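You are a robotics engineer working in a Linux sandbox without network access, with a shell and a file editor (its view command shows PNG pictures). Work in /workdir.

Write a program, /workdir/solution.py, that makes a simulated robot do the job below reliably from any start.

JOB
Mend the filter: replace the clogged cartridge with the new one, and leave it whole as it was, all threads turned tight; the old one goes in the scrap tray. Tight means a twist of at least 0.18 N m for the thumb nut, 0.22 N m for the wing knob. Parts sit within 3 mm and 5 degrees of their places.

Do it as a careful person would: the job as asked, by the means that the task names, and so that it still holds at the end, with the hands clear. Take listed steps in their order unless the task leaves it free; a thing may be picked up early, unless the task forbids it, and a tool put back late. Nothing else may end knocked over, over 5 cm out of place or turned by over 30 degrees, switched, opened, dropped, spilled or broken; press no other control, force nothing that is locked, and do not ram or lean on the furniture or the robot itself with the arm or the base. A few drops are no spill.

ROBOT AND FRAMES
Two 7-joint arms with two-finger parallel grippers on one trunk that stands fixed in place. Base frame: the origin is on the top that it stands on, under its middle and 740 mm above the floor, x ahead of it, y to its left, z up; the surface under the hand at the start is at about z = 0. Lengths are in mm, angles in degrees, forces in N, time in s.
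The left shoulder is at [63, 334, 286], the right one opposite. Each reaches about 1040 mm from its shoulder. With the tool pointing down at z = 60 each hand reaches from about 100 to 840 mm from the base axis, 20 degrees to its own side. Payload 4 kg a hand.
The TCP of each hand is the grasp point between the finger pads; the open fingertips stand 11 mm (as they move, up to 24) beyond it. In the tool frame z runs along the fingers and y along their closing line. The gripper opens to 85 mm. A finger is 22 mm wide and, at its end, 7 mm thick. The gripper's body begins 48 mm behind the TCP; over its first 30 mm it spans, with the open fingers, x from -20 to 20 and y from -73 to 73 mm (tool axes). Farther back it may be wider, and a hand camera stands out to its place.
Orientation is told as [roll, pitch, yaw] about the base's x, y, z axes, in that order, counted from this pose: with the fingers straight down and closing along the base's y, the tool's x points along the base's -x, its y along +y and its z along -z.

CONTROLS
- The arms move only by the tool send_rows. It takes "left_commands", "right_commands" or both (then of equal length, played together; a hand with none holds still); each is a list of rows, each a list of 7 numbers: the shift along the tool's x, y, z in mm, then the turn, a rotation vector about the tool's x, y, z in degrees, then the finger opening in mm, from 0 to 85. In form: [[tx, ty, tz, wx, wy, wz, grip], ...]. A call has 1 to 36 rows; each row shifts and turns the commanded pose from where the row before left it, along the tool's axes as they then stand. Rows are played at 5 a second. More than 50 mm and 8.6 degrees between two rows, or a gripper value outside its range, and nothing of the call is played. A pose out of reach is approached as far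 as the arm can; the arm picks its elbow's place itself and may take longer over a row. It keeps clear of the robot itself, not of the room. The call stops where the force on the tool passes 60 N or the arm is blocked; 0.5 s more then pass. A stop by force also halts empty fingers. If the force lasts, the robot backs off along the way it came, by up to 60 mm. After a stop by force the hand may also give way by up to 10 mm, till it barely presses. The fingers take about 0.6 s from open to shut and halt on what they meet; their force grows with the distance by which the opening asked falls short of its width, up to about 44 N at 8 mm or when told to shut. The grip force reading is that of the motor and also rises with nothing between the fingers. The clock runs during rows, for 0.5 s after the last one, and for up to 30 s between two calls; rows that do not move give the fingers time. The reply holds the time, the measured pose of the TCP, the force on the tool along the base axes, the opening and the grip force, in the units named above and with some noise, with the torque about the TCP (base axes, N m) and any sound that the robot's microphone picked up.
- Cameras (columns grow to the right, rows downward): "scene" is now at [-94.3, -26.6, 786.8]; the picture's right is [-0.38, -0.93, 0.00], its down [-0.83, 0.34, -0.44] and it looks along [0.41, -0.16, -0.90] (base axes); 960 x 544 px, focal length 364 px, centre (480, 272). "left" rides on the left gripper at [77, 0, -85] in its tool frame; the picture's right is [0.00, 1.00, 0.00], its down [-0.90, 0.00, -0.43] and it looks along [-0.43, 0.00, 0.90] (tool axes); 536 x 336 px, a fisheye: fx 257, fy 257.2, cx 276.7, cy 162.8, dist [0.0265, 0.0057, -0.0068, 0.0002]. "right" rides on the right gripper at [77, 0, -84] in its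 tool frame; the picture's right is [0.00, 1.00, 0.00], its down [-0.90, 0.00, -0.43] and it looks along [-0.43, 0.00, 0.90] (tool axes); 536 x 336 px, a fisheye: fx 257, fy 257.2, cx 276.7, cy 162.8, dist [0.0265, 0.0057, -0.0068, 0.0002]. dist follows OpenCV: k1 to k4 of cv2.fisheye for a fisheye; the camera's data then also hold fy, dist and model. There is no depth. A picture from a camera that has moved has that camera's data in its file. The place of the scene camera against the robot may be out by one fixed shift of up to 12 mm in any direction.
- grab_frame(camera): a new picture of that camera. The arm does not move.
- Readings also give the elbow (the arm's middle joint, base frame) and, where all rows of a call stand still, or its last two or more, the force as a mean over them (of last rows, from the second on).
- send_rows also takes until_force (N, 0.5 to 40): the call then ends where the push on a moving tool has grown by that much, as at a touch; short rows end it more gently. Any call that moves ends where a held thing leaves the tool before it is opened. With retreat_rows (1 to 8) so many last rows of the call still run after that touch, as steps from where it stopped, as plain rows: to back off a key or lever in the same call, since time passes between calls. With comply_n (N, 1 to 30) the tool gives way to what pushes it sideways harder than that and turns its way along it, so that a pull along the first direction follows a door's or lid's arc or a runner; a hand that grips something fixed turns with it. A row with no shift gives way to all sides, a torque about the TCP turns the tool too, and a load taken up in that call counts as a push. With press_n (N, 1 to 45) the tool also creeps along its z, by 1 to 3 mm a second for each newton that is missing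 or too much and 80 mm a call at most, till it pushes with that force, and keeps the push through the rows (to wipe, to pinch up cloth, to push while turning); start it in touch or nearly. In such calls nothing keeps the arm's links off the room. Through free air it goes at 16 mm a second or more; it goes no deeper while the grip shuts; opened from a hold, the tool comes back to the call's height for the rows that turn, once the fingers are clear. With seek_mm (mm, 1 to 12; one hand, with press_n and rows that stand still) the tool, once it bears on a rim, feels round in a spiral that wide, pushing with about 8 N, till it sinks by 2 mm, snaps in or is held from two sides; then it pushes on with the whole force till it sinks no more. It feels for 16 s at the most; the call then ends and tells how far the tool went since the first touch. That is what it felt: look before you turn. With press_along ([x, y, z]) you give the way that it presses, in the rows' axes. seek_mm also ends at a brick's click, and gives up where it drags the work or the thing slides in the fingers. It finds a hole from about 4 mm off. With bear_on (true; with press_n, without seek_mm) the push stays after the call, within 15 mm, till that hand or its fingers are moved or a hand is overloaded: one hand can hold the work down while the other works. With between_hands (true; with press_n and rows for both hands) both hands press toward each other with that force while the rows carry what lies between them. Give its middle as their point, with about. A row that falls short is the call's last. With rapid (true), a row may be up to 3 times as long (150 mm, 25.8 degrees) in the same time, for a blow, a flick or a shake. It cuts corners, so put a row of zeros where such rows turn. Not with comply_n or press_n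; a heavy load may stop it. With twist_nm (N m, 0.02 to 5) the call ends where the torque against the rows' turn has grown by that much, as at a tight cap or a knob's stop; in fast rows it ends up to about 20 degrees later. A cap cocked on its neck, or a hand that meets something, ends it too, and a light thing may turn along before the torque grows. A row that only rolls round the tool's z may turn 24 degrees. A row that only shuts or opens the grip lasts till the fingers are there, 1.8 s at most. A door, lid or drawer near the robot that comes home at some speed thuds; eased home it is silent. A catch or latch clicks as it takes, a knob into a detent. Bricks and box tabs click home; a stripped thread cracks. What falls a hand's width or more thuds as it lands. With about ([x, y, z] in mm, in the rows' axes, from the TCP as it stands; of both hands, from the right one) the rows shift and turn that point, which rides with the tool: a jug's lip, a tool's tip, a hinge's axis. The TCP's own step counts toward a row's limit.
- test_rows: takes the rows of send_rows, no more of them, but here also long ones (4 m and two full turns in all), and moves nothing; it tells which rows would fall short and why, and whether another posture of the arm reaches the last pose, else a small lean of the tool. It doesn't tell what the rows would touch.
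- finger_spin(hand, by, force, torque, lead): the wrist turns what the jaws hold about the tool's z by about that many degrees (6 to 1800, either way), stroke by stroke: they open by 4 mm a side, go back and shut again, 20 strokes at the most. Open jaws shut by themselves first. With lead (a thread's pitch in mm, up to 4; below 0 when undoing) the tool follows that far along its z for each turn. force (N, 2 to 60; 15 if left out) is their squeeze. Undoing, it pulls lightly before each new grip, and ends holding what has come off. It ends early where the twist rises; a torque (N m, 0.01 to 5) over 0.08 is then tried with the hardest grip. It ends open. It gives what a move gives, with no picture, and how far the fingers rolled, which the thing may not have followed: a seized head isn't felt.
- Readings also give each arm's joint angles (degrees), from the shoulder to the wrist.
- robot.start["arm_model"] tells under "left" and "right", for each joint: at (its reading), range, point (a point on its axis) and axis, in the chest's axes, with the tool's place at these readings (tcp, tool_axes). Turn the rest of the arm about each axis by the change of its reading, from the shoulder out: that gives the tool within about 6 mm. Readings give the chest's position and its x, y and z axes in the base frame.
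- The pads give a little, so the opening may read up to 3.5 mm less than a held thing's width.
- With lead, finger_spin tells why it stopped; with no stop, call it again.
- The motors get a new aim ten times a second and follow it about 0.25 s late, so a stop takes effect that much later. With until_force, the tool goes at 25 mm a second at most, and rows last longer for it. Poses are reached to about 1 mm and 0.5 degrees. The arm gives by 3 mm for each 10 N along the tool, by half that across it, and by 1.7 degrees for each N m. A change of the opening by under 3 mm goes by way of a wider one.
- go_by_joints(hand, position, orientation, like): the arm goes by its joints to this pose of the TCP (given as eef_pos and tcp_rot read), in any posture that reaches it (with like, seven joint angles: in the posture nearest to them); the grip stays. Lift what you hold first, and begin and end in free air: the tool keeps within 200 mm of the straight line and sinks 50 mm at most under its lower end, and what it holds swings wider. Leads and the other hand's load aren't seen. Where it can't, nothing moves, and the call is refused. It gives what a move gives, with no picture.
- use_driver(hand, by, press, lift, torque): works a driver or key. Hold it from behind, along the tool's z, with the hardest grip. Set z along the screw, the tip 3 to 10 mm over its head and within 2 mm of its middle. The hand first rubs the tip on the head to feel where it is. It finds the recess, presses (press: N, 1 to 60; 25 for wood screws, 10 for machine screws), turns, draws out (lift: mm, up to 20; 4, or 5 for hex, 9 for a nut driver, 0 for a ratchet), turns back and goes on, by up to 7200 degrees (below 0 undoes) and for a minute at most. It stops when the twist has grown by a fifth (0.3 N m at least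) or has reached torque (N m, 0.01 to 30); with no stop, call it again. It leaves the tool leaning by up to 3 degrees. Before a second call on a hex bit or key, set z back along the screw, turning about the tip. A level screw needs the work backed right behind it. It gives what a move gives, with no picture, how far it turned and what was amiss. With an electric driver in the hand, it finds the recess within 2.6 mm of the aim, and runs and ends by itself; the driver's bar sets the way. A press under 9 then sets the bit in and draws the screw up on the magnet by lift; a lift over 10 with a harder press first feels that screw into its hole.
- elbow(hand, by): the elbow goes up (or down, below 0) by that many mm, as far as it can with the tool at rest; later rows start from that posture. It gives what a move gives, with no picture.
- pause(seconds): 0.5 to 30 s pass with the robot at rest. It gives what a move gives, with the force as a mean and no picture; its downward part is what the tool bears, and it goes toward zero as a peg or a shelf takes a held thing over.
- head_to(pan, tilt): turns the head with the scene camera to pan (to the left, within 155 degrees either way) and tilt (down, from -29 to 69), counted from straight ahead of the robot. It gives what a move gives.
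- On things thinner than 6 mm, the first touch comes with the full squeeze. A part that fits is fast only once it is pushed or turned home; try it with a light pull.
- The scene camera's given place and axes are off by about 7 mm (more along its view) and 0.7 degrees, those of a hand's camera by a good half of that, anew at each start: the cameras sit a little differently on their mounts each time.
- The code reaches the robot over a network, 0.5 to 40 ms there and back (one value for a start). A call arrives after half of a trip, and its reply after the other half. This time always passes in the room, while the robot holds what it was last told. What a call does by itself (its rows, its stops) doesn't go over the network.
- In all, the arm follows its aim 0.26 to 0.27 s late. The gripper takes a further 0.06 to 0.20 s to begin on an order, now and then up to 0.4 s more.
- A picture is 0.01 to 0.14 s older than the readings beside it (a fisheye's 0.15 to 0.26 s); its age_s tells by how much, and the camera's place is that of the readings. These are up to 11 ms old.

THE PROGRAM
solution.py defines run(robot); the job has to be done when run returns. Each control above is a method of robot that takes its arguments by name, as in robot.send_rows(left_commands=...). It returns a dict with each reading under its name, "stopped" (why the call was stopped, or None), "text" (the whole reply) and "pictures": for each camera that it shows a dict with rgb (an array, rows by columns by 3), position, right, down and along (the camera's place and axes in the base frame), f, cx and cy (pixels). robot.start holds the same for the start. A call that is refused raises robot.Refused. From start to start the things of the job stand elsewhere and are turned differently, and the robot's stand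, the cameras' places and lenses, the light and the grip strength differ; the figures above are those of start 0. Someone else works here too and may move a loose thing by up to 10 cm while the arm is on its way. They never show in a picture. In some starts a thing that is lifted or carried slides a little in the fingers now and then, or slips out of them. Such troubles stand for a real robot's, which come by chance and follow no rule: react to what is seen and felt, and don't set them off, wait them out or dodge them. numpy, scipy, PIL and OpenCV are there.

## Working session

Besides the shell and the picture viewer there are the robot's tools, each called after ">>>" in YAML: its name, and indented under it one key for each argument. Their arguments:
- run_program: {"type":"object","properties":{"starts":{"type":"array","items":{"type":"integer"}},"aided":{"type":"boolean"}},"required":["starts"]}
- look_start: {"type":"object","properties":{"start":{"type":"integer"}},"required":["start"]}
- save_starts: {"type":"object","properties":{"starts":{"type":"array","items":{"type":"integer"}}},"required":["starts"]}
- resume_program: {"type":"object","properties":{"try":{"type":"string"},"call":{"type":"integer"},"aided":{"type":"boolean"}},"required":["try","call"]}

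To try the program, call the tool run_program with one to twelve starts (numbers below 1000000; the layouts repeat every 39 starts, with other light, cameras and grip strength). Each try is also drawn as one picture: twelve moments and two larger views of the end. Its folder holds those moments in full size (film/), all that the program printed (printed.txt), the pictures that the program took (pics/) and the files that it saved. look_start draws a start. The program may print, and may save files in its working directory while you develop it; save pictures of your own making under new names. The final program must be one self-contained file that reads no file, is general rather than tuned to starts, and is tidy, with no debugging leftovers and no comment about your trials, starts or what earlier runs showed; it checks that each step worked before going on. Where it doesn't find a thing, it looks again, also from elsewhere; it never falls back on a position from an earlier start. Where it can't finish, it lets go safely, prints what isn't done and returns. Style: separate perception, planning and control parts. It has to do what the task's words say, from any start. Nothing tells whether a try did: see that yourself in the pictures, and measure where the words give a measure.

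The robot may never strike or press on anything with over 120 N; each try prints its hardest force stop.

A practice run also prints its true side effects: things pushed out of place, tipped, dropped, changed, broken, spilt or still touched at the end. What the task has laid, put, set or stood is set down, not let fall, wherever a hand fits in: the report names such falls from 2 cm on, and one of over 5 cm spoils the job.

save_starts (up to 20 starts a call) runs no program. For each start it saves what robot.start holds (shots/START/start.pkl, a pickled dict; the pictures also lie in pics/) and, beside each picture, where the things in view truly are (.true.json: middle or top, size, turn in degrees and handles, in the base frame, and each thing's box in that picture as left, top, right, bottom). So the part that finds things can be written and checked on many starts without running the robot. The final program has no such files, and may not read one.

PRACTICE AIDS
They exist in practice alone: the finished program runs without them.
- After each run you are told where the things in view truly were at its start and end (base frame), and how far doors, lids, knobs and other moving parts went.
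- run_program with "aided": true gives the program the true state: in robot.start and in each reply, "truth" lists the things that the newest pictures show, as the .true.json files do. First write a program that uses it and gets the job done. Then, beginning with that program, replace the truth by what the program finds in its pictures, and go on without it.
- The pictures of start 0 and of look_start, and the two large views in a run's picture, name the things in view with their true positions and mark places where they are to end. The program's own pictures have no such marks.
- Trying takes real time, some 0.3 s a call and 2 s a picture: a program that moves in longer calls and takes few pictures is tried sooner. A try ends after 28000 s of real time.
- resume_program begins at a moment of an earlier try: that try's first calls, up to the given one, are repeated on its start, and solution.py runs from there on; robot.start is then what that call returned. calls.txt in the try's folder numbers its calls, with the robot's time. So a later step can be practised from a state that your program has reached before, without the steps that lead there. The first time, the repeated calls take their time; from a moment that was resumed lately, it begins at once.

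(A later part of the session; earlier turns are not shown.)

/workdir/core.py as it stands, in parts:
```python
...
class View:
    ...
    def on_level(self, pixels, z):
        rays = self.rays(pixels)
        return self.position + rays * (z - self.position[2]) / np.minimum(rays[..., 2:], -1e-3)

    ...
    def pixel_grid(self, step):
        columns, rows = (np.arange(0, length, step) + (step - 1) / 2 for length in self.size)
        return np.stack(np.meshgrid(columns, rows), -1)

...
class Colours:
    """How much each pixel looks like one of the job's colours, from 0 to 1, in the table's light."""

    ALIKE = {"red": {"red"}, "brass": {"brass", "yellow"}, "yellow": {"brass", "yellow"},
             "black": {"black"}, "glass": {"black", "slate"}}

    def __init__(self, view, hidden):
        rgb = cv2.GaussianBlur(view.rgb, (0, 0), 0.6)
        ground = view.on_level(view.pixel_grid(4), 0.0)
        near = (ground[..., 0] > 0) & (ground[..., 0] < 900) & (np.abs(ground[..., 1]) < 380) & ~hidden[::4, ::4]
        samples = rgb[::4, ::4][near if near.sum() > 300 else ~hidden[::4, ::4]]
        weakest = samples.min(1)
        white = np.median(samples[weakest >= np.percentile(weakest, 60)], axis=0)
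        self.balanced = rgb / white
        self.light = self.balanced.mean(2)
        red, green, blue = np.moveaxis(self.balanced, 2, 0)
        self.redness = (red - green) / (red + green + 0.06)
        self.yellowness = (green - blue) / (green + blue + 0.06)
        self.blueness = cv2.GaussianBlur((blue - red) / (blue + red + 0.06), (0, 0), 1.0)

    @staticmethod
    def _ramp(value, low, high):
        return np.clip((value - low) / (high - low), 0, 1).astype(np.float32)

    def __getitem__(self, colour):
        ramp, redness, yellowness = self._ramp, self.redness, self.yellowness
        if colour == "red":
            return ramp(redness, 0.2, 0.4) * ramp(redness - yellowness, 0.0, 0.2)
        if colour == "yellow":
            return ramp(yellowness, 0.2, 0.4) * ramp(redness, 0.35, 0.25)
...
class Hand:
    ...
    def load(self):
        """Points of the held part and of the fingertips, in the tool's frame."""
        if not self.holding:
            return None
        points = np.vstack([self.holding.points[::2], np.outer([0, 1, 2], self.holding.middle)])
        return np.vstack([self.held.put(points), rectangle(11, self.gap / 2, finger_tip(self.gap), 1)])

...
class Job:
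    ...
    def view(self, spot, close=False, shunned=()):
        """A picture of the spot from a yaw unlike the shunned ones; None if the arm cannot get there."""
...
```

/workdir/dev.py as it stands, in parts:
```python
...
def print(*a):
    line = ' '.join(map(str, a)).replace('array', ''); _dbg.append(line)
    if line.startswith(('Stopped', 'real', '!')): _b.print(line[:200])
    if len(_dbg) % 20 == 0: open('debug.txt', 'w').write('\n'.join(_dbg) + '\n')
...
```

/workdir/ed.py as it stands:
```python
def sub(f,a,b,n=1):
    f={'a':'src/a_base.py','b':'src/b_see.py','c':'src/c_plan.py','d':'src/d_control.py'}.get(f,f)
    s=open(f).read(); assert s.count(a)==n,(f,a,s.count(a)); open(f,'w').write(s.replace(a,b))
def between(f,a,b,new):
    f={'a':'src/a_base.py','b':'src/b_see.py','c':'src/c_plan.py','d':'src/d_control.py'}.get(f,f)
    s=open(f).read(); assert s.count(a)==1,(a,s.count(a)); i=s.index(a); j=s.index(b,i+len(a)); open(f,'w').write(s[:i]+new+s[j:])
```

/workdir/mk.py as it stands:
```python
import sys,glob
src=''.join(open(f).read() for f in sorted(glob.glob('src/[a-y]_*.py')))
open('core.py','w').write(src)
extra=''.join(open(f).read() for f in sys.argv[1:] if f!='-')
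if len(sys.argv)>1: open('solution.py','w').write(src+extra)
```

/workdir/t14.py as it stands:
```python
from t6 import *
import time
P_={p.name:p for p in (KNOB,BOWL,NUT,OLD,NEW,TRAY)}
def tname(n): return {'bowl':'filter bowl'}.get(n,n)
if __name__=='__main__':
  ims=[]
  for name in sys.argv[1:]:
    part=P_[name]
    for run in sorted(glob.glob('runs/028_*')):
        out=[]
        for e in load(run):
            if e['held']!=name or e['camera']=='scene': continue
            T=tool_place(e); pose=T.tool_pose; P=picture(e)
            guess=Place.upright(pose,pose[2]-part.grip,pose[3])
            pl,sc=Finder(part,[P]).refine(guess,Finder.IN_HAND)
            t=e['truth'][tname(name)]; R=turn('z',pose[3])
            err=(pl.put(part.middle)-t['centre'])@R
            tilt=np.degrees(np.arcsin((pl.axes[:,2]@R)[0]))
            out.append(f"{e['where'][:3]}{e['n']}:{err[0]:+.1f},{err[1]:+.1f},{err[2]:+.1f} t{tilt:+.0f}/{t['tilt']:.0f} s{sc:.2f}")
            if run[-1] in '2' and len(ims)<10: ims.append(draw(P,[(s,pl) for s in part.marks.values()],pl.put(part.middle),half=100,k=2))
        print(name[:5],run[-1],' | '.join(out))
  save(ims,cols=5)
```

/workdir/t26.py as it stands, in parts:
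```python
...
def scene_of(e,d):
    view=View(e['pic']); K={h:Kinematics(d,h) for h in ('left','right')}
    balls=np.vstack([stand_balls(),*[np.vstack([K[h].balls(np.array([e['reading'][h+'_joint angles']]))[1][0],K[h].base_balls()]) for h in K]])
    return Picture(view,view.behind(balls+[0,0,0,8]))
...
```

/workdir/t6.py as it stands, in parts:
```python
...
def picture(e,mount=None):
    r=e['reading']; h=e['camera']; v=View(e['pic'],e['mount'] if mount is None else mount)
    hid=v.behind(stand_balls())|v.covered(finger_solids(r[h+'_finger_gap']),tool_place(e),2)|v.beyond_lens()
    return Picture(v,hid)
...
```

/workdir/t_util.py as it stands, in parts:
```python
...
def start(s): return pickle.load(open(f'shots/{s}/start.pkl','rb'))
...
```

```bash
cd /workdir; cp -r src src_v4; for f in t22.py t28.py t29.py t30.py t_util.py ed.py dbg.sh brk3.py; do echo "=== $f"; cat $f; done; ls runs | tail -40; nproc
```

```text
=== t22.py
# offline: locate on logged inspect groups, glances, looks
from t20 import *
np.set_printoptions(precision=0,suppress=True,linewidth=200,legacy='1.25')
def W_of(run,e):
    return world_of(run,1,e)[0]
def groups(run):
    G=[]
    for e in load(run):
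        if e['where'].startswith('inspect'):
            if G and np.allclose(G[-1][-1]['spot'],e['spot']) and e['n']-G[-1][-1]['n']<8: G[-1].append(e)
            else: G.append([e])
    return G
if __name__=='__main__':
  names=sys.argv[1].split(',')
  for run in sum((sorted(glob.glob('runs/'+a+'*')) for a in sys.argv[2:]),[]):
    for g in groups(run):
        e=g[-1]
        if names!=['all'] and not any(n in e['part'] for n in names): continue
        part=P_[e['part']]; W=W_of(run,e); t=e['truth'].get(tname(part.name)); t0=time.time()
        if not t: continue
        fits=locate(part,[picture(x) for x in g],e['spot'],W.things(),W.may_rest_at)
        near=np.linalg.norm(np.array(t['centre'][:2])-e['spot'])
        out=[f"{np.linalg.norm(p.put(part.middle)-t['centre']):.0f}mm t{p.tilt:.0f} s{s:.2f}" for p,s in fits]
        print(run[5:],e['n'],part.name[:5],len(g),f"true {t['centre']} t{t['tilt']:.0f} off {near:.0f} |",' ; '.join(list(dict.fromkeys(out))[:3]),f'{time.time()-t0:.1f}s')
=== t28.py
# offline: scene detection and hand-camera fallback on all logged runs
from t26 import *
import io,contextlib
class J(Job):
    def __init__(s): s.world=World()
for run in sum((sorted(glob.glob('runs/'+a+'*')) for a in sys.argv[1:]),[]):
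    L=load(run); s=int(run.split('start')[1]); e=[x for x in L if x['camera']=='scene'][-1]
    j=J(); j.scene=scene_of(e,start(s%39)); f=j.scene.find_filter(); T=L[0]['truth']
    true=np.array(T['wing knob']['centre'][:2]); j.scene.view.position[:2]+=true-f.xy
    j.note_filter(Place.upright(true,0,f.yaw),0)
    with contextlib.redirect_stdout(io.StringIO()): j.map_table()
    print(run[5:],*[(p.name[:3],round(float(np.linalg.norm(j.world.places[p].xy-T[p.name]['centre'][:2]))) if p in j.world.places and p.name in T else p in j.world.places) for p in (TRAY,NEW)],end=' | ')
    if s==87:
        for p in (TRAY,NEW): del j.world.places[p]
        j.world.table=TableMap(j.scene,j.world.things())
        j.glances=lambda c:[picture(x) for x in L if 'find' in x['where']]
        for p in (TRAY,NEW): j.find(p); print(j.world.places[p].xy)
=== t29.py
from t20 import *
import re
np.set_printoptions(precision=2,suppress=True,linewidth=200)
rows=[]
for run in sum((sorted(glob.glob('runs/'+a+'*')) for a in ('029','030','032','035','037','038','039','041')),[]):
    try: L=[e for e in load(run) if e['camera']!='scene']
    except Exception: continue
    out=[]
    for e in L[5::4][:6]:
        v=View(e['pic'],e['mount']); r=e['reading']; h=e['camera']
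        fm=ndimage.binary_erosion(v.covered(finger_solids(r[h+'_finger_gap']),tool_place(e),0),iterations=8)
        P=picture(e); white=(cv2.GaussianBlur(v.rgb,(0,0),.6)/np.maximum(P.colours.balanced,1e-6))[168,268]
        out.append([*white,*np.median(v.rgb[fm],0),(v.rgb.max(2)[~P.hidden]>=252).mean()])
    if not out: continue
    o=np.median(out,0); d=open(run+'/debug.txt').read()
    sc={n:min([float(x) for x in re.findall(r'hand: '+n+r' \[\(\(\[[^\]]*\]\), ([0-9.]+)',d) if float(x)>.3] or [0]) for n in ('new cartridge','thumb nut','bowl','wing knob')}
    rows.append((o[:3].mean(),f"{run[5:]:13s} white {o[:3].round()} finger {o[3:6].round()} ratio {o[3:6].mean()/o[:3].mean():.2f} clipped {o[6]:.2f}  {list(sc.values())}"))
rows.sort()
for i,(_,r) in enumerate(rows):
    if i<6 or i>len(rows)-16 or i%6==0: print(r)
=== t30.py
from t26 import *
ims=[]
for run,n in (('041_start110',81),('041_start110',89),('041_start112',None)):
    L=load('runs/'+run); e=[x for x in L if (x['n']==n if n else x['part']=='bowl')][0]; P=picture(e); C=P.colours
    g=lambda x:np.dstack([np.clip(x*255,0,255)]*3).astype(np.uint8)
    ims+=[P.view.rgb.astype(np.uint8),np.dstack([C['black'],C['glass'],C['slate']]).__mul__(255).astype(np.uint8),g(C.blueness*4+.5)]
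save(ims,cols=3)
out=[]
for run in sum((sorted(glob.glob('runs/'+a+'*')) for a in ('029','030','031','032','035','037','038','039','041')),[]):
    try: e=[e for e in load(run) if e['camera']=='scene'][0]
    except Exception: continue
    v=View(e['pic']); post=v.behind(stand_balls()[1:3]*[1,1,1,.6]); P=scene_of(e,start(int(run.split('start')[1])%39))
    white=(cv2.GaussianBlur(v.rgb,(0,0),.6)/np.maximum(P.colours.balanced,1e-6))[168,268]
    out.append((round(float(white.mean())),round(float(white.max())),round(float(np.median(v.rgb[post])/white.mean()),2)))
out.sort(); print(out[::6],out[-8:])
=== t_util.py
import json,pickle,numpy as np
from core import *
def start(s): return pickle.load(open(f'shots/{s}/start.pkl','rb'))
def truths(s):
    th={}
    for c in ('scene','left','right'):
        for t in json.load(open(f'shots/{s}/pics/000_{c}.true.json'))['things']:
            if 'centre' in t: th.setdefault(t['name'],t)
    return th
def robot_balls(d):
    B=[stand_balls()]
    for h in ('left','right'):
        K=Kinematics(d,h); B+= [K.balls(np.array([d[h+'_joint angles']]))[1][0],K.base_balls()]
    return np.vstack(B)
def tool_of(pic):
    ax=np.array([pic['right'],pic['down'],pic['along']],float)
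    loc=np.array([[0,1,0],[-.9025,0,-.4306],[-.4306,0,.9025]])
    R=ax.T@loc; p=np.array(pic['position'])-R@[76.4,0.4,-84.7]
    return Place(p,R)
def handpic(f,gap=85,mount=np.zeros(6)):
    d=pickle.load(open(f,'rb')); pic=d['pic']; r=d['r']
    gap=r.get('left_finger_gap',gap)
    v=View(pic,mount); T=tool_of(pic)
    hid=v.covered(finger_solids(gap),T,2)
    return Picture(v,hid),T
def draw(P,items,centre=None,half=70,k=3,gamma=.7):
    v=P.view; im=(255*(v.rgb/255)**gamma).astype(np.uint8)
    im[P.hidden]=im[P.hidden]*.7+np.array([0,0,70])
    im=cv2.resize(im,None,fx=k,fy=k,interpolation=cv2.INTER_CUBIC)
    for solids,place in items:
        pts,_=v.contour(solids,place)
        for u in (v.project(place.put(pts))+.5)*k-.5: cv2.circle(im,tuple(int(round(x)) for x in u),1,(0,255,0),-1) if k>2 else cv2.circle(im,tuple(int(round(x)) for x in u),0,(0,255,0),-1)
    if centre is not None:
        u=(v.project(centre)*k).astype(int); h=half*k
        im=cv2.copyMakeBorder(im,h,h,h,h,cv2.BORDER_CONSTANT); u=np.clip(u,0,[v.size[0]*k,v.size[1]*k]); im=im[u[1]:u[1]+2*h,u[0]:u[0]+2*h]
    return im
from cam import save
np.set_printoptions(precision=2,suppress=True,linewidth=200)
=== ed.py
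def sub(f,a,b,n=1):
    f={'a':'src/a_base.py','b':'src/b_see.py','c':'src/c_plan.py','d':'src/d_control.py'}.get(f,f)
    s=open(f).read(); assert s.count(a)==n,(f,a,s.count(a)); open(f,'w').write(s.replace(a,b))
def between(f,a,b,new):
    f={'a':'src/a_base.py','b':'src/b_see.py','c':'src/c_plan.py','d':'src/d_control.py'}.get(f,f)
    s=open(f).read(); assert s.count(a)==1,(a,s.count(a)); i=s.index(a); j=s.index(b,i+len(a)); open(f,'w').write(s[:i]+new+s[j:])
=== dbg.sh
#!/bin/bash
# dbg.sh RUN_START [from-pattern] [to-pattern]: the debug log without the routine lines
sed -n "/${2:-.}/,/${3:-^real}/p" runs/$1/debug.txt | grep -vE "^  risen|^  left |state[0-9] saved|route to \[[^]]* (206|188|210|251)\. [^]]*\] cost [0-9]{1,3} $|route to .* cost [0-9]{1,2} $" | sed -E 's/\(\(\[ */[/g; s/\]\)/]/g; s/  +/ /g; s/(inspect: [a-z ]+ \[[^)]*\)[^)]*\)).*/\1/; s/the commanded pose is now the measured one//; s/(cost [0-9]+) \[.*/\1/' | cut -c1-${W:-170}
=== brk3.py

# test after the job: the knob's breakaway torque, or how far it can be overtightened
_steps3 = Job.steps
def _knob_test(job):
    hand, part = job.hand, KNOB; over = _state['rng'].random() < 0.3
    pose = np.r_[job.world.filter.xy, part.seat + part.grip, hand.pose[3], 0]
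    hand.follow([pose], 15); hand.settle(pose)
    end = job.planner.stroke_end(hand.joints, hand.pose, -1)
    hand.send(hand.still(4)); zero = hand.torque[2]
    for _ in range(3 if over else 1):
        hand.send(job.regrip(part, 0.0, end, -1)[0] + hand.still(3)); out = []
        for _ in range(10):
            r = job.link.call('send_rows', **{hand.side + '_commands': hand.roll_rows(-7 if over else 1.5, 0, 3) + hand.still(3)})
            out.append(round(100 * abs(float(hand.torque[2] - zero))))
            if r.get('heard'): out.append(r['heard'])
        hand.aim = hand.place
        print('! over' if over else '! break', out if over else max(out))
    hand.grip(part.opening); hand.rise(180)
Job.steps = lambda self: _steps3(self)[:-1] + [('test', lambda: _knob_test(self))]
037_start45
037_start47
037_start49
037_start50
037_start52
038_start78
038_start79
038_start80
038_start81
038_start82
038_start83
038_start84
038_start86
038_start87
038_start88
038_start89
038_start90
039_start100
039_start101
039_start102
039_start87
039_start91
039_start92
039_start93
039_start94
039_start95
039_start96
039_start97
039_start99
040_start92
041_start103
041_start105
041_start107
041_start108
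041_start109
041_start110
041_start111
041_start112
041_start114
041_start116
2
```

```bash
cd /workdir; cat t20.py t26.py; python3 mk.py; python3 t29.py; python3 t30.py
```

```text
from t14 import *
def world_of(run,step,e=None):
    S=pickle.load(open(f'{run}/state{step}.pkl','rb')); W=World()
    W.filter=Place(*S['filter']); W.table=TableMap.__new__(TableMap); W.table.__dict__.update(S['table'])
    W.places={P_[n]:Place(*q) for n,q in S['places'].items()}
    if e is not None: W.places={P_[n]:Place(o,a) for n,o,a in e['things'] if n!='filter'}
    return W,S
def planner_of(s,side,W,e):
    d=start(s%39); K={h:Kinematics(d,h) for h in ('left','right')}; o='left' if side=='right' else 'right'
    return Planner(K[side],W,np.vstack([stand_balls(),K[o].balls(np.array([e['reading'][o+'_joint angles']]))[1][0],K[o].base_balls()]))
if __name__=='__main__':
    np.set_printoptions(precision=1,suppress=True,linewidth=200)
    run='runs/029_start1'; L=load(run)
    for e in L:
        if e['camera']!='scene': print(e['n'],e['where'],np.array(e['reading'][e['side']+'_joint angles']),tool_place(e).tool_pose)
    e=[e for e in L if 'inspect' in e['where']][-1]; W,S=world_of(run,6,e)
    pl=planner_of(1,e['side'],W,e); q=np.array(e['reading'][e['side']+'_joint angles']); here=tool_place(e).tool_pose
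    print(pl.kinematics.limits)
    place=Place.upright([340,145]); W.places[NUT]=place
    ends,pen,_=recovering_grasps(here,NUT,place)
    for lean in (0,15):
        m=ends[:,4]==lean
        r,c=pl.route(q,here,ends[m],190,(NUT,),pen[m]); print(lean,r,c,pl.joints_after(q,r))
    m=ends[:,4]==0
    for end,p in list(zip(ends[m],pen[m]))[20:42:2]:
        r,c=pl.route(q,here,end[None],190,(NUT,),np.array([p])); qa=pl.joints_after(q,r)
        print(end,p,round(c),qa,pl.kinematics.elbow_swing(np.array([q,qa])),pl._clearance(pl.kinematics.balls(qa[None])[1],(NUT,)))
    print(pen[ends[:,4]==15][:3])
from t20 import *
np.set_printoptions(precision=2,suppress=True,linewidth=200)
e=load('runs/038_start87')[0]; d=start(9)
def scene_of(e,d):
    view=View(e['pic']); K={h:Kinematics(d,h) for h in ('left','right')}
    balls=np.vstack([stand_balls(),*[np.vstack([K[h].balls(np.array([e['reading'][h+'_joint angles']]))[1][0],K[h].base_balls()]) for h in K]])
    return Picture(view,view.behind(balls+[0,0,0,8]))
if __name__=='__main__':
    P=scene_of(e,d); W=World(); W.filter=P.find_filter()
    F=Finder(TRAY,[P],W.things()); o=F.outlines[0]
    print([(a,m.round()) for a,m in blobs(o.filled,20)[:8]])
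    g=F.guesses(W.may_rest_at); print([(p.xy,s) for p,s in F.ranked(g,Finder.ON_TABLE,0)])
    cv2.imwrite('pics/m.png',np.hstack([o.evidence*255,o.filled*255]).astype(np.uint8))
041_start105  white [178. 169. 146.] finger [34. 30. 24.] ratio 0.18 clipped 0.00  [0.96, 0.93, 0.88, 0.74]
038_start82   white [180. 173. 151.] finger [35. 32. 26.] ratio 0.18 clipped 0.00  [0.94, 0.92, 0.87, 0.74]
041_start107  white [176. 172. 157.] finger [30. 29. 26.] ratio 0.17 clipped 0.00  [0.98, 0.95, 0.95, 0.79]
038_start79   white [180. 176. 155.] finger [34. 32. 27.] ratio 0.18 clipped 0.00  [0.96, 0.95, 0.92, 0.78]
030_start9    white [182. 175. 158.] finger [30. 28. 22.] ratio 0.16 clipped 0.00  [0.89, 0.91, 0.87, 0.74]
039_start100  white [183. 175. 159.] finger [36. 34. 29.] ratio 0.19 clipped 0.00  [0.97, 0.95, 0.86, 0.81]
035_start45   white [186. 176. 157.] finger [33. 30. 26.] ratio 0.17 clipped 0.00  [0.94, 0.31, 0.92, 0.75]
038_start81   white [195. 185. 158.] finger [38. 34. 27.] ratio 0.18 clipped 0.00  [0.86, 0.94, 0.89, 0.72]
038_start86   white [199. 186. 165.] finger [32. 28. 23.] ratio 0.15 clipped 0.00  [0.99, 0.95, 0.92, 0.75]
039_start102  white [205. 198. 171.] finger [41. 38. 30.] ratio 0.19 clipped 0.00  [0.98, 0.93, 0.87, 0.76]
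035_start43   white [200. 196. 186.] finger [36. 36. 32.] ratio 0.18 clipped 0.00  [0.94, 0.9, 0.88, 0.74]
030_start15   white [211. 200. 178.] finger [44. 40. 34.] ratio 0.20 clipped 0.00  [0.94, 0.94, 0, 0]
041_start109  white [212. 205. 185.] finger [40. 38. 32.] ratio 0.18 clipped 0.00  [0.98, 0.94, 0.9, 0.83]
032_start28   white [222. 209. 183.] finger [44. 40. 33.] ratio 0.19 clipped 0.00  [0.98, 0.93, 0.86, 0.8]
041_start103  white [218. 209. 190.] finger [48. 44. 40.] ratio 0.21 clipped 0.00  [0.87, 0.93, 0.9, 0.78]
039_start87   white [216. 211. 194.] finger [38. 36. 31.] ratio 0.17 clipped 0.00  [0.98, 0.94, 0.88, 0.63]
038_start87   white [220. 214. 196.] finger [48. 45. 41.] ratio 0.21 clipped 0.00  [0, 0, 0, 0]
039_start92   white [220. 211. 199.] finger [47. 44. 40.] ratio 0.21 clipped 0.00  [0.89, 0.89, 0.92, 0.73]
038_start80   white [222. 212. 198.] finger [40. 38. 34.] ratio 0.18 clipped 0.00  [0.98, 0.93, 0.9, 0.75]
029_start25   white [227. 218. 193.] finger [51. 49. 44.] ratio 0.23 clipped 0.00  [0, 0, 0, 0]
030_start2    white [228. 217. 195.] finger [43. 40. 36.] ratio 0.19 clipped 0.01  [0.89, 0.91, 0.85, 0.68]
029_start4    white [226. 219. 197.] finger [39. 37. 32.] ratio 0.17 clipped 0.00  [0.98, 0.95, 0.89, 0.69]
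039_start99   white [236. 223. 194.] finger [48. 44. 36.] ratio 0.20 clipped 0.07  [0.99, 0.94, 0.83, 0.79]
041_start112  white [251. 219. 188.] finger [45. 38. 30.] ratio 0.17 clipped 0.18  [0.99, 0.95, 0.71, 0.76]
032_start37   white [228. 224. 209.] finger [40. 39. 35.] ratio 0.17 clipped 0.00  [0.97, 0.87, 0.86, 0.75]
032_start20   white [227. 232. 219.] finger [46. 46. 42.] ratio 0.20 clipped 0.00  [0.98, 0.93, 0.9, 0.79]
029_start0    white [234. 232. 218.] finger [46. 43. 37.] ratio 0.18 clipped 0.00  [0.99, 0.92, 0.86, 0.79]
039_start97   white [245. 235. 214.] finger [47. 43. 38.] ratio 0.18 clipped 0.07  [0.77, 0.95, 0.88, 0.82]
041_start110  white [255. 255. 255.] finger [69. 65. 59.] ratio 0.25 clipped 0.73  [0, 0, 0, 0]
[(140, 142, 0.65), (173, 177, 0.73), (178, 181, 0.39), (178, 193, 0.75), (188, 201, 0.69), (191, 200, 0.69), (198, 205, 0.68), (201, 218, 0.65), (209, 216, 0.42), (212, 225, 0.4), (220, 230, 0.43), (220, 236, 0.47), (230, 244, 0.74)] [(222, 229, 0.75), (223, 229, 0.74), (229, 237, 0.76), (230, 244, 0.73), (230, 244, 0.74), (233, 255, 0.78), (234, 255, 0.46), (234, 255, 0.47)]
```

```bash
cd /workdir; cat t14.py lg.py; python3 - <<'E'
from t20 import *
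L=load('runs/041_start110')
for e in L: print(e['n'],e['camera'],e['where'],e['part'],round(float((e['pic']['rgb'].max(2)>=252).mean()),2), np.median(e['pic']['rgb'].reshape(-1,3),0))
E
```

```text
from t6 import *
import time
P_={p.name:p for p in (KNOB,BOWL,NUT,OLD,NEW,TRAY)}
def tname(n): return {'bowl':'filter bowl'}.get(n,n)
if __name__=='__main__':
  ims=[]
  for name in sys.argv[1:]:
    part=P_[name]
    for run in sorted(glob.glob('runs/028_*')):
        out=[]
        for e in load(run):
            if e['held']!=name or e['camera']=='scene': continue
            T=tool_place(e); pose=T.tool_pose; P=picture(e)
            guess=Place.upright(pose,pose[2]-part.grip,pose[3])
            pl,sc=Finder(part,[P]).refine(guess,Finder.IN_HAND)
            t=e['truth'][tname(name)]; R=turn('z',pose[3])
            err=(pl.put(part.middle)-t['centre'])@R
            tilt=np.degrees(np.arcsin((pl.axes[:,2]@R)[0]))
            out.append(f"{e['where'][:3]}{e['n']}:{err[0]:+.1f},{err[1]:+.1f},{err[2]:+.1f} t{tilt:+.0f}/{t['tilt']:.0f} s{sc:.2f}")
            if run[-1] in '2' and len(ims)<10: ims.append(draw(P,[(s,pl) for s in part.marks.values()],pl.put(part.middle),half=100,k=2))
        print(name[:5],run[-1],' | '.join(out))
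  save(ims,cols=5)
# montage of logged pictures: lg.py cols run:first:last[:where] ...
from t6 import *
def annotate(im,text):
    im=np.ascontiguousarray(im); cv2.putText(im,text,(4,14),0,.5,(255,0,0),1); return im
if __name__=='__main__':
    ims=[]
    for a in sys.argv[2:]:
        r,a,b,*w=a.split(':'); L=load('runs/'+r)
        ims+=[annotate(cv2.resize((255*(np.asarray(e['pic']['rgb'])/255)**.75).astype(np.uint8),(536,336)),f"{r} {e['n']} {e['where']} {e['part']}") for e in L if int(a)<=e['n']<=int(b) and (not w or w[0] in e['where'])]
    save(ims,cols=int(sys.argv[1]))
6 scene survey/go None 0.0 [177. 171. 160.]
10 left calibrate/survey None 0.55 [254. 253. 236.]
14 left calibrate/survey None 0.59 [254. 254. 253.]
17 left calibrate/survey None 0.65 [254. 254. 253.]
20 left calibrate/survey None 0.64 [254. 254. 254.]
23 left calibrate/survey None 0.56 [254. 254. 252.]
81 left inspect/search bowl 0.62 [254. 254. 249.]
85 left inspect/search bowl 0.62 [254. 254. 241.]
89 left inspect/search bowl 0.61 [254. 254. 251.]
93 left sightings/search bowl 0.64 [254. 254. 253.]
97 left sightings/search bowl 0.6 [254. 253. 239.]
101 left sightings/search bowl 0.63 [254. 254. 251.]
104 left sightings/search bowl 0.45 [240. 230. 212.]
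108 left sightings/search bowl 0.54 [253. 253. 237.]
112 left sightings/search bowl 0.56 [254. 253. 248.]
116 left inspect/search bowl 0.37 [226. 198. 156.]
121 left sightings/search bowl 0.67 [254. 254. 247.]
125 left inspect/search bowl 0.6 [254. 253. 237.]
128 left inspect/search bowl 0.59 [254. 254. 251.]
131 left inspect/search bowl 0.62 [254. 254. 239.]
135 left inspect/search bowl 0.56 [254. 253. 248.]
138 left inspect/search bowl 0.58 [254. 253. 235.]
142 left inspect/search bowl 0.63 [254. 254. 251.]
```

View /workdir/pics/m.png

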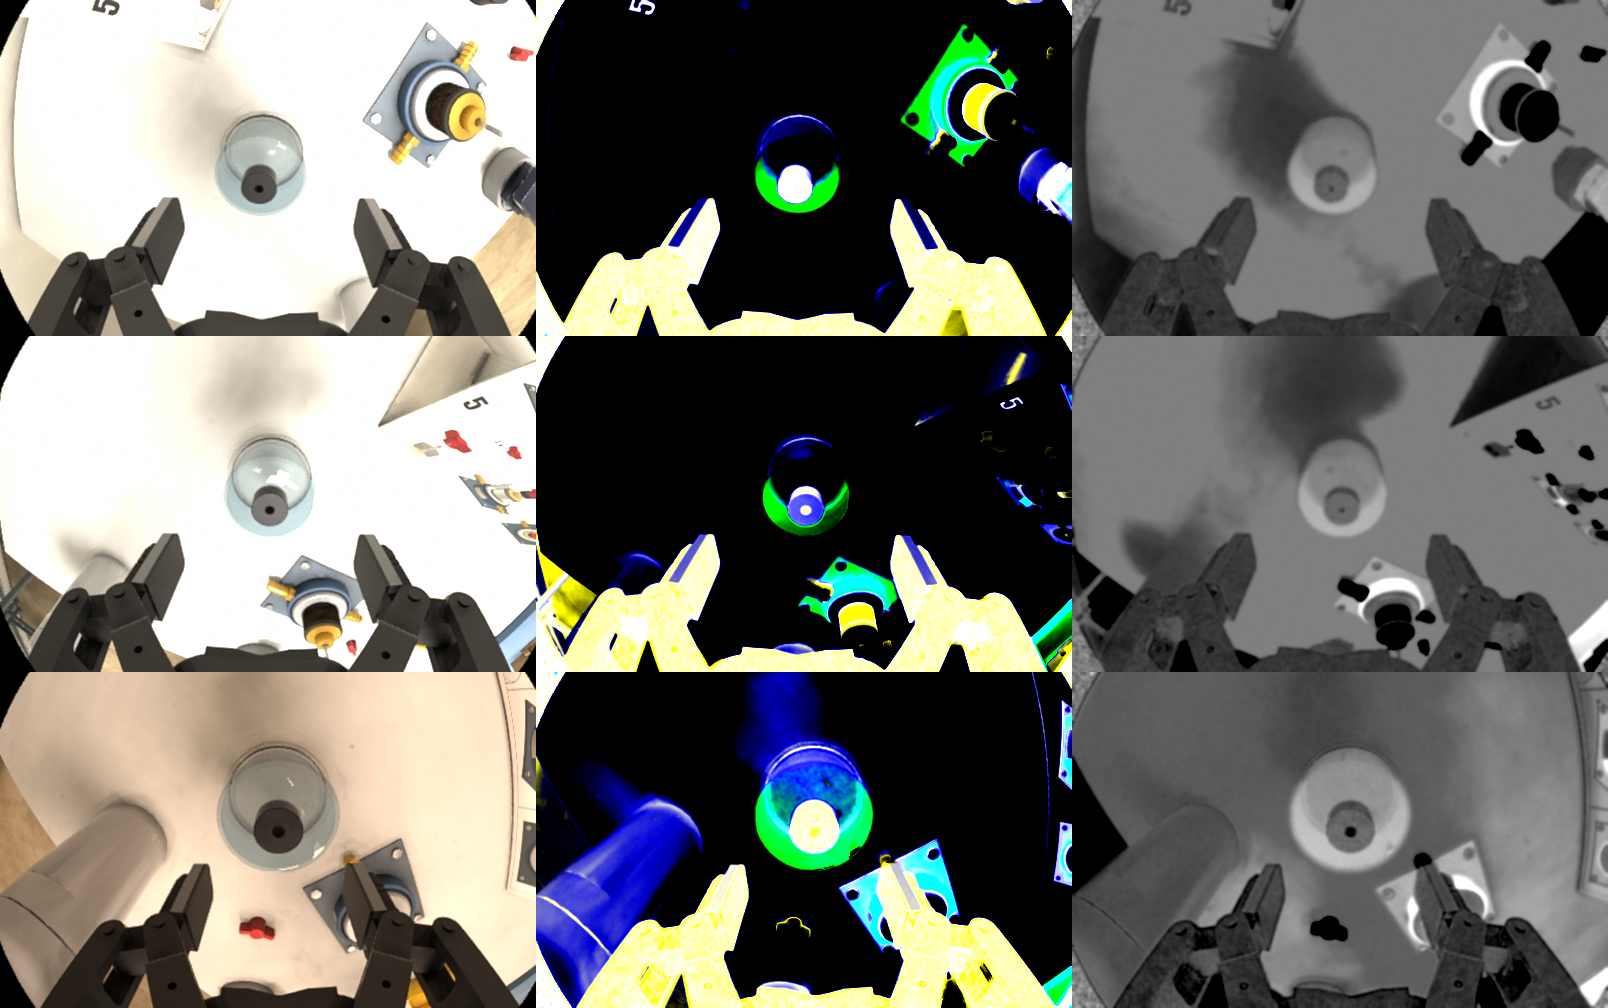

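```bash
cd /workdir; cat t6.py | head -30; cat > t31.py <<'E'
from t26 import *
R=[];RS=[]
for run in sum((sorted(glob.glob('runs/'+a+'*')) for a in ('038','039','041')),[]):
    L=load(run)
    for e in L[:1]+L[1::3]:
        P=picture(e) if e['camera']!='scene' else scene_of(e,start(int(run.split('start')[1])%39)); view=P.view; hidden=P.hidden
        rgb = cv2.GaussianBlur(view.rgb, (0, 0), 0.6)
        ground = view.on_level(view.pixel_grid(4), 0.0)
        near = (ground[..., 0] > 0) & (ground[..., 0] < 900) & (np.abs(ground[..., 1]) < 380) & ~hidden[::4, ::4]
        s = rgb[::4, ::4][near if near.sum() > 300 else ~hidden[::4, ::4]]
        if (s.max(1)>250).mean()>.03: print(run[5:],e['n'],round((s.max(1)>250).mean(),2),end=' | '); continue
        w=s.min(1); white=np.median(s[w>=np.percentile(w,60)],0)
        (R if e['camera']!='scene' else RS).append(white.max()/np.percentile(s.max(1),[90,80,70,60,50,40,30,20,10]))
print()
for X in (R,RS): print(np.percentile(X,[10,50,90],axis=0))
E
python3 t31.py
```

```text
from t_util import *
import glob,sys
def load(run):
    return pickle.load(open(f'{run}/log.pkl','rb'))
def tool_place(e):
    r=e['reading']; h=e['camera']
    return Place(np.array(r[h+'_eef_pos']), turn('xyz',r[h+'_tcp_rot'])@tool_axes(0,0))
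def picture(e,mount=None):
    r=e['reading']; h=e['camera']; v=View(e['pic'],e['mount'] if mount is None else mount)
    hid=v.behind(stand_balls())|v.covered(finger_solids(r[h+'_finger_gap']),tool_place(e),2)|v.beyond_lens()
    return Picture(v,hid)
if __name__=='__main__':
  for run in sorted(glob.glob('runs/026_*')):
    L=[e for e in load(run) if e['camera']!='scene']
    Ps=[picture(e) for e in L]; T=L[-1]['truth']
    c=np.array(T['wing knob']['centre'][:2]); yaw=T['wing knob']['yaw']
    pl,ky,m,q=calibrate(Ps,Place.upright(c+3,0,yaw))
    out=[]
    for P in Ps:
        o=Outline(P,KNOB.solids,'red',P.hidden,lambda v:Place.upright(v,116,v[2])); v=fit([o],[*pl.xy,ky],100,(3,2))
        above=P.hidden|P.view.covered([*FILTER_SOLIDS[1:],cylinder(46,0,110)],pl,4)
        o2=Outline(P,[box(*PLATE[:2],0,PLATE[2])],'slate',above,lambda v:Place.upright(v,0,v[2])); w=fit([o2],[*pl.xy,pl.yaw],100,(3,2))
        R=turn('z',tool_place(L[Ps.index(P)]).tool_pose[3])[:2,:2]
        out.append(np.r_[(v[:2]-c)@R,(w[:2]-c)@R].round(1))
    print(run[5:],(pl.xy-c).round(2),m.round(1),*out)
    if run.endswith('t2'):
        save([draw(P,[([box(*PLATE[:2],0,PLATE[2])],pl),(KNOB.solids,Place.upright(pl.xy,116,ky))],[*c,70],half=125,k=2) for P in Ps],cols=3)
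039_start102 232 0.14 | 039_start87 235 0.16 | 039_start97 8 0.06 | 039_start97 18 0.35 | 039_start97 177 0.16 | 039_start97 242 0.35 | 039_start99 8 0.21 | 039_start99 18 0.14 | 039_start99 175 0.05 | 039_start99 230 0.25 | 041_start110 10 0.82 | 041_start110 20 0.82 | 041_start110 85 0.77 | 041_start110 97 0.73 | 041_start110 108 0.76 | 041_start110 121 0.79 | 041_start110 131 0.76 | 041_start110 142 0.76 | 041_start111 5 0.6 | 041_start112 9 0.26 | 041_start112 19 0.2 | 041_start112 137 0.71 | 041_start112 160 0.15 | 041_start112 216 0.36 | 
[[0.95 1.   1.01 1.03 1.06 1.1  1.17 1.31 1.74]
 [0.97 1.   1.03 1.06 1.1  1.16 1.27 1.48 2.05]
 [0.98 1.   1.05 1.12 1.2  1.29 1.45 1.72 2.47]]
[[0.96 1.   1.01 1.02 1.03 1.05 1.09 1.16 1.41]
 [0.98 1.   1.01 1.02 1.04 1.07 1.11 1.19 1.51]
 [0.98 1.   1.02 1.04 1.08 1.13 1.17 1.25 1.6 ]]
```

```bash
cd /workdir; python3 - <<'E'
from ed import *
between('b','    def __init__(self, view, hidden):\n        rgb = cv2.Gauss','        self.light = ','''    CLIPPED = 248

    def __init__(self, view, hidden):
        rgb = cv2.GaussianBlur(view.rgb, (0, 0), 0.6)
        ground = view.on_level(view.pixel_grid(4), 0.0)
        near = (ground[..., 0] > 0) & (ground[..., 0] < 900) & (np.abs(ground[..., 1]) < 380) & ~hidden[::4, ::4]
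        balanced = rgb / self._white(rgb[::4, ::4][near if near.sum() > 300 else ~hidden[::4, ::4]])
        self.balanced = np.where(rgb > self.CLIPPED, balanced.max(2, keepdims=True), balanced)
''')
sub('b','''             "black": {"black"}, "glass": {"black", "slate"}}

    CLIPPED = 248
''','''             "black": {"black"}, "glass": {"black", "slate"}}
    CLIPPED = 248
''')
sub('b','''    @staticmethod
    def _ramp(''','''    def _white(self, samples):
        """The colour of the lit table. The more of it is overexposed, the brighter it is than it looks."""
        def brightest(colours):
            return np.median(colours[colours.min(1) >= np.percentile(colours.min(1), 60)], axis=0)

        clipped = samples.max(1) > self.CLIPPED
        cast = brightest(samples if clipped.all() else samples[~clipped])
        return cast / cast.max() * brightest(samples).max() * np.float32(1 + 0.7 * clipped.mean() ** 3)

    @staticmethod
    def _ramp(''')
E
python3 mk.py; sed -i 's/^out=\[\]/sys.exit()\nout=[]/' t30.py; python3 t30.py; python3 t22.py all 041_start110
```

```text
041_start110 89 bowl 3 true [361.0, 170.0, 44.0] t0 off 12 | 1mm t0 s0.84 ; 4mm t94 s0.18 ; 4mm t93 s0.17 2.4s
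041_start110 116 bowl 1 true [361.0, 170.0, 44.0] t0 off 536 |  0.1s
041_start110 131 bowl 3 true [361.0, 170.0, 44.0] t0 off 36 | 1mm t0 s0.67 ; 3mm t91 s0.19 ; 3mm t91 s0.17 2.4s
041_start110 142 bowl 3 true [361.0, 170.0, 44.0] t0 off 224 | 235mm t20 s0.06 ; 234mm t18 s0.06 ; 242mm t23 s0.02 2.0s
```

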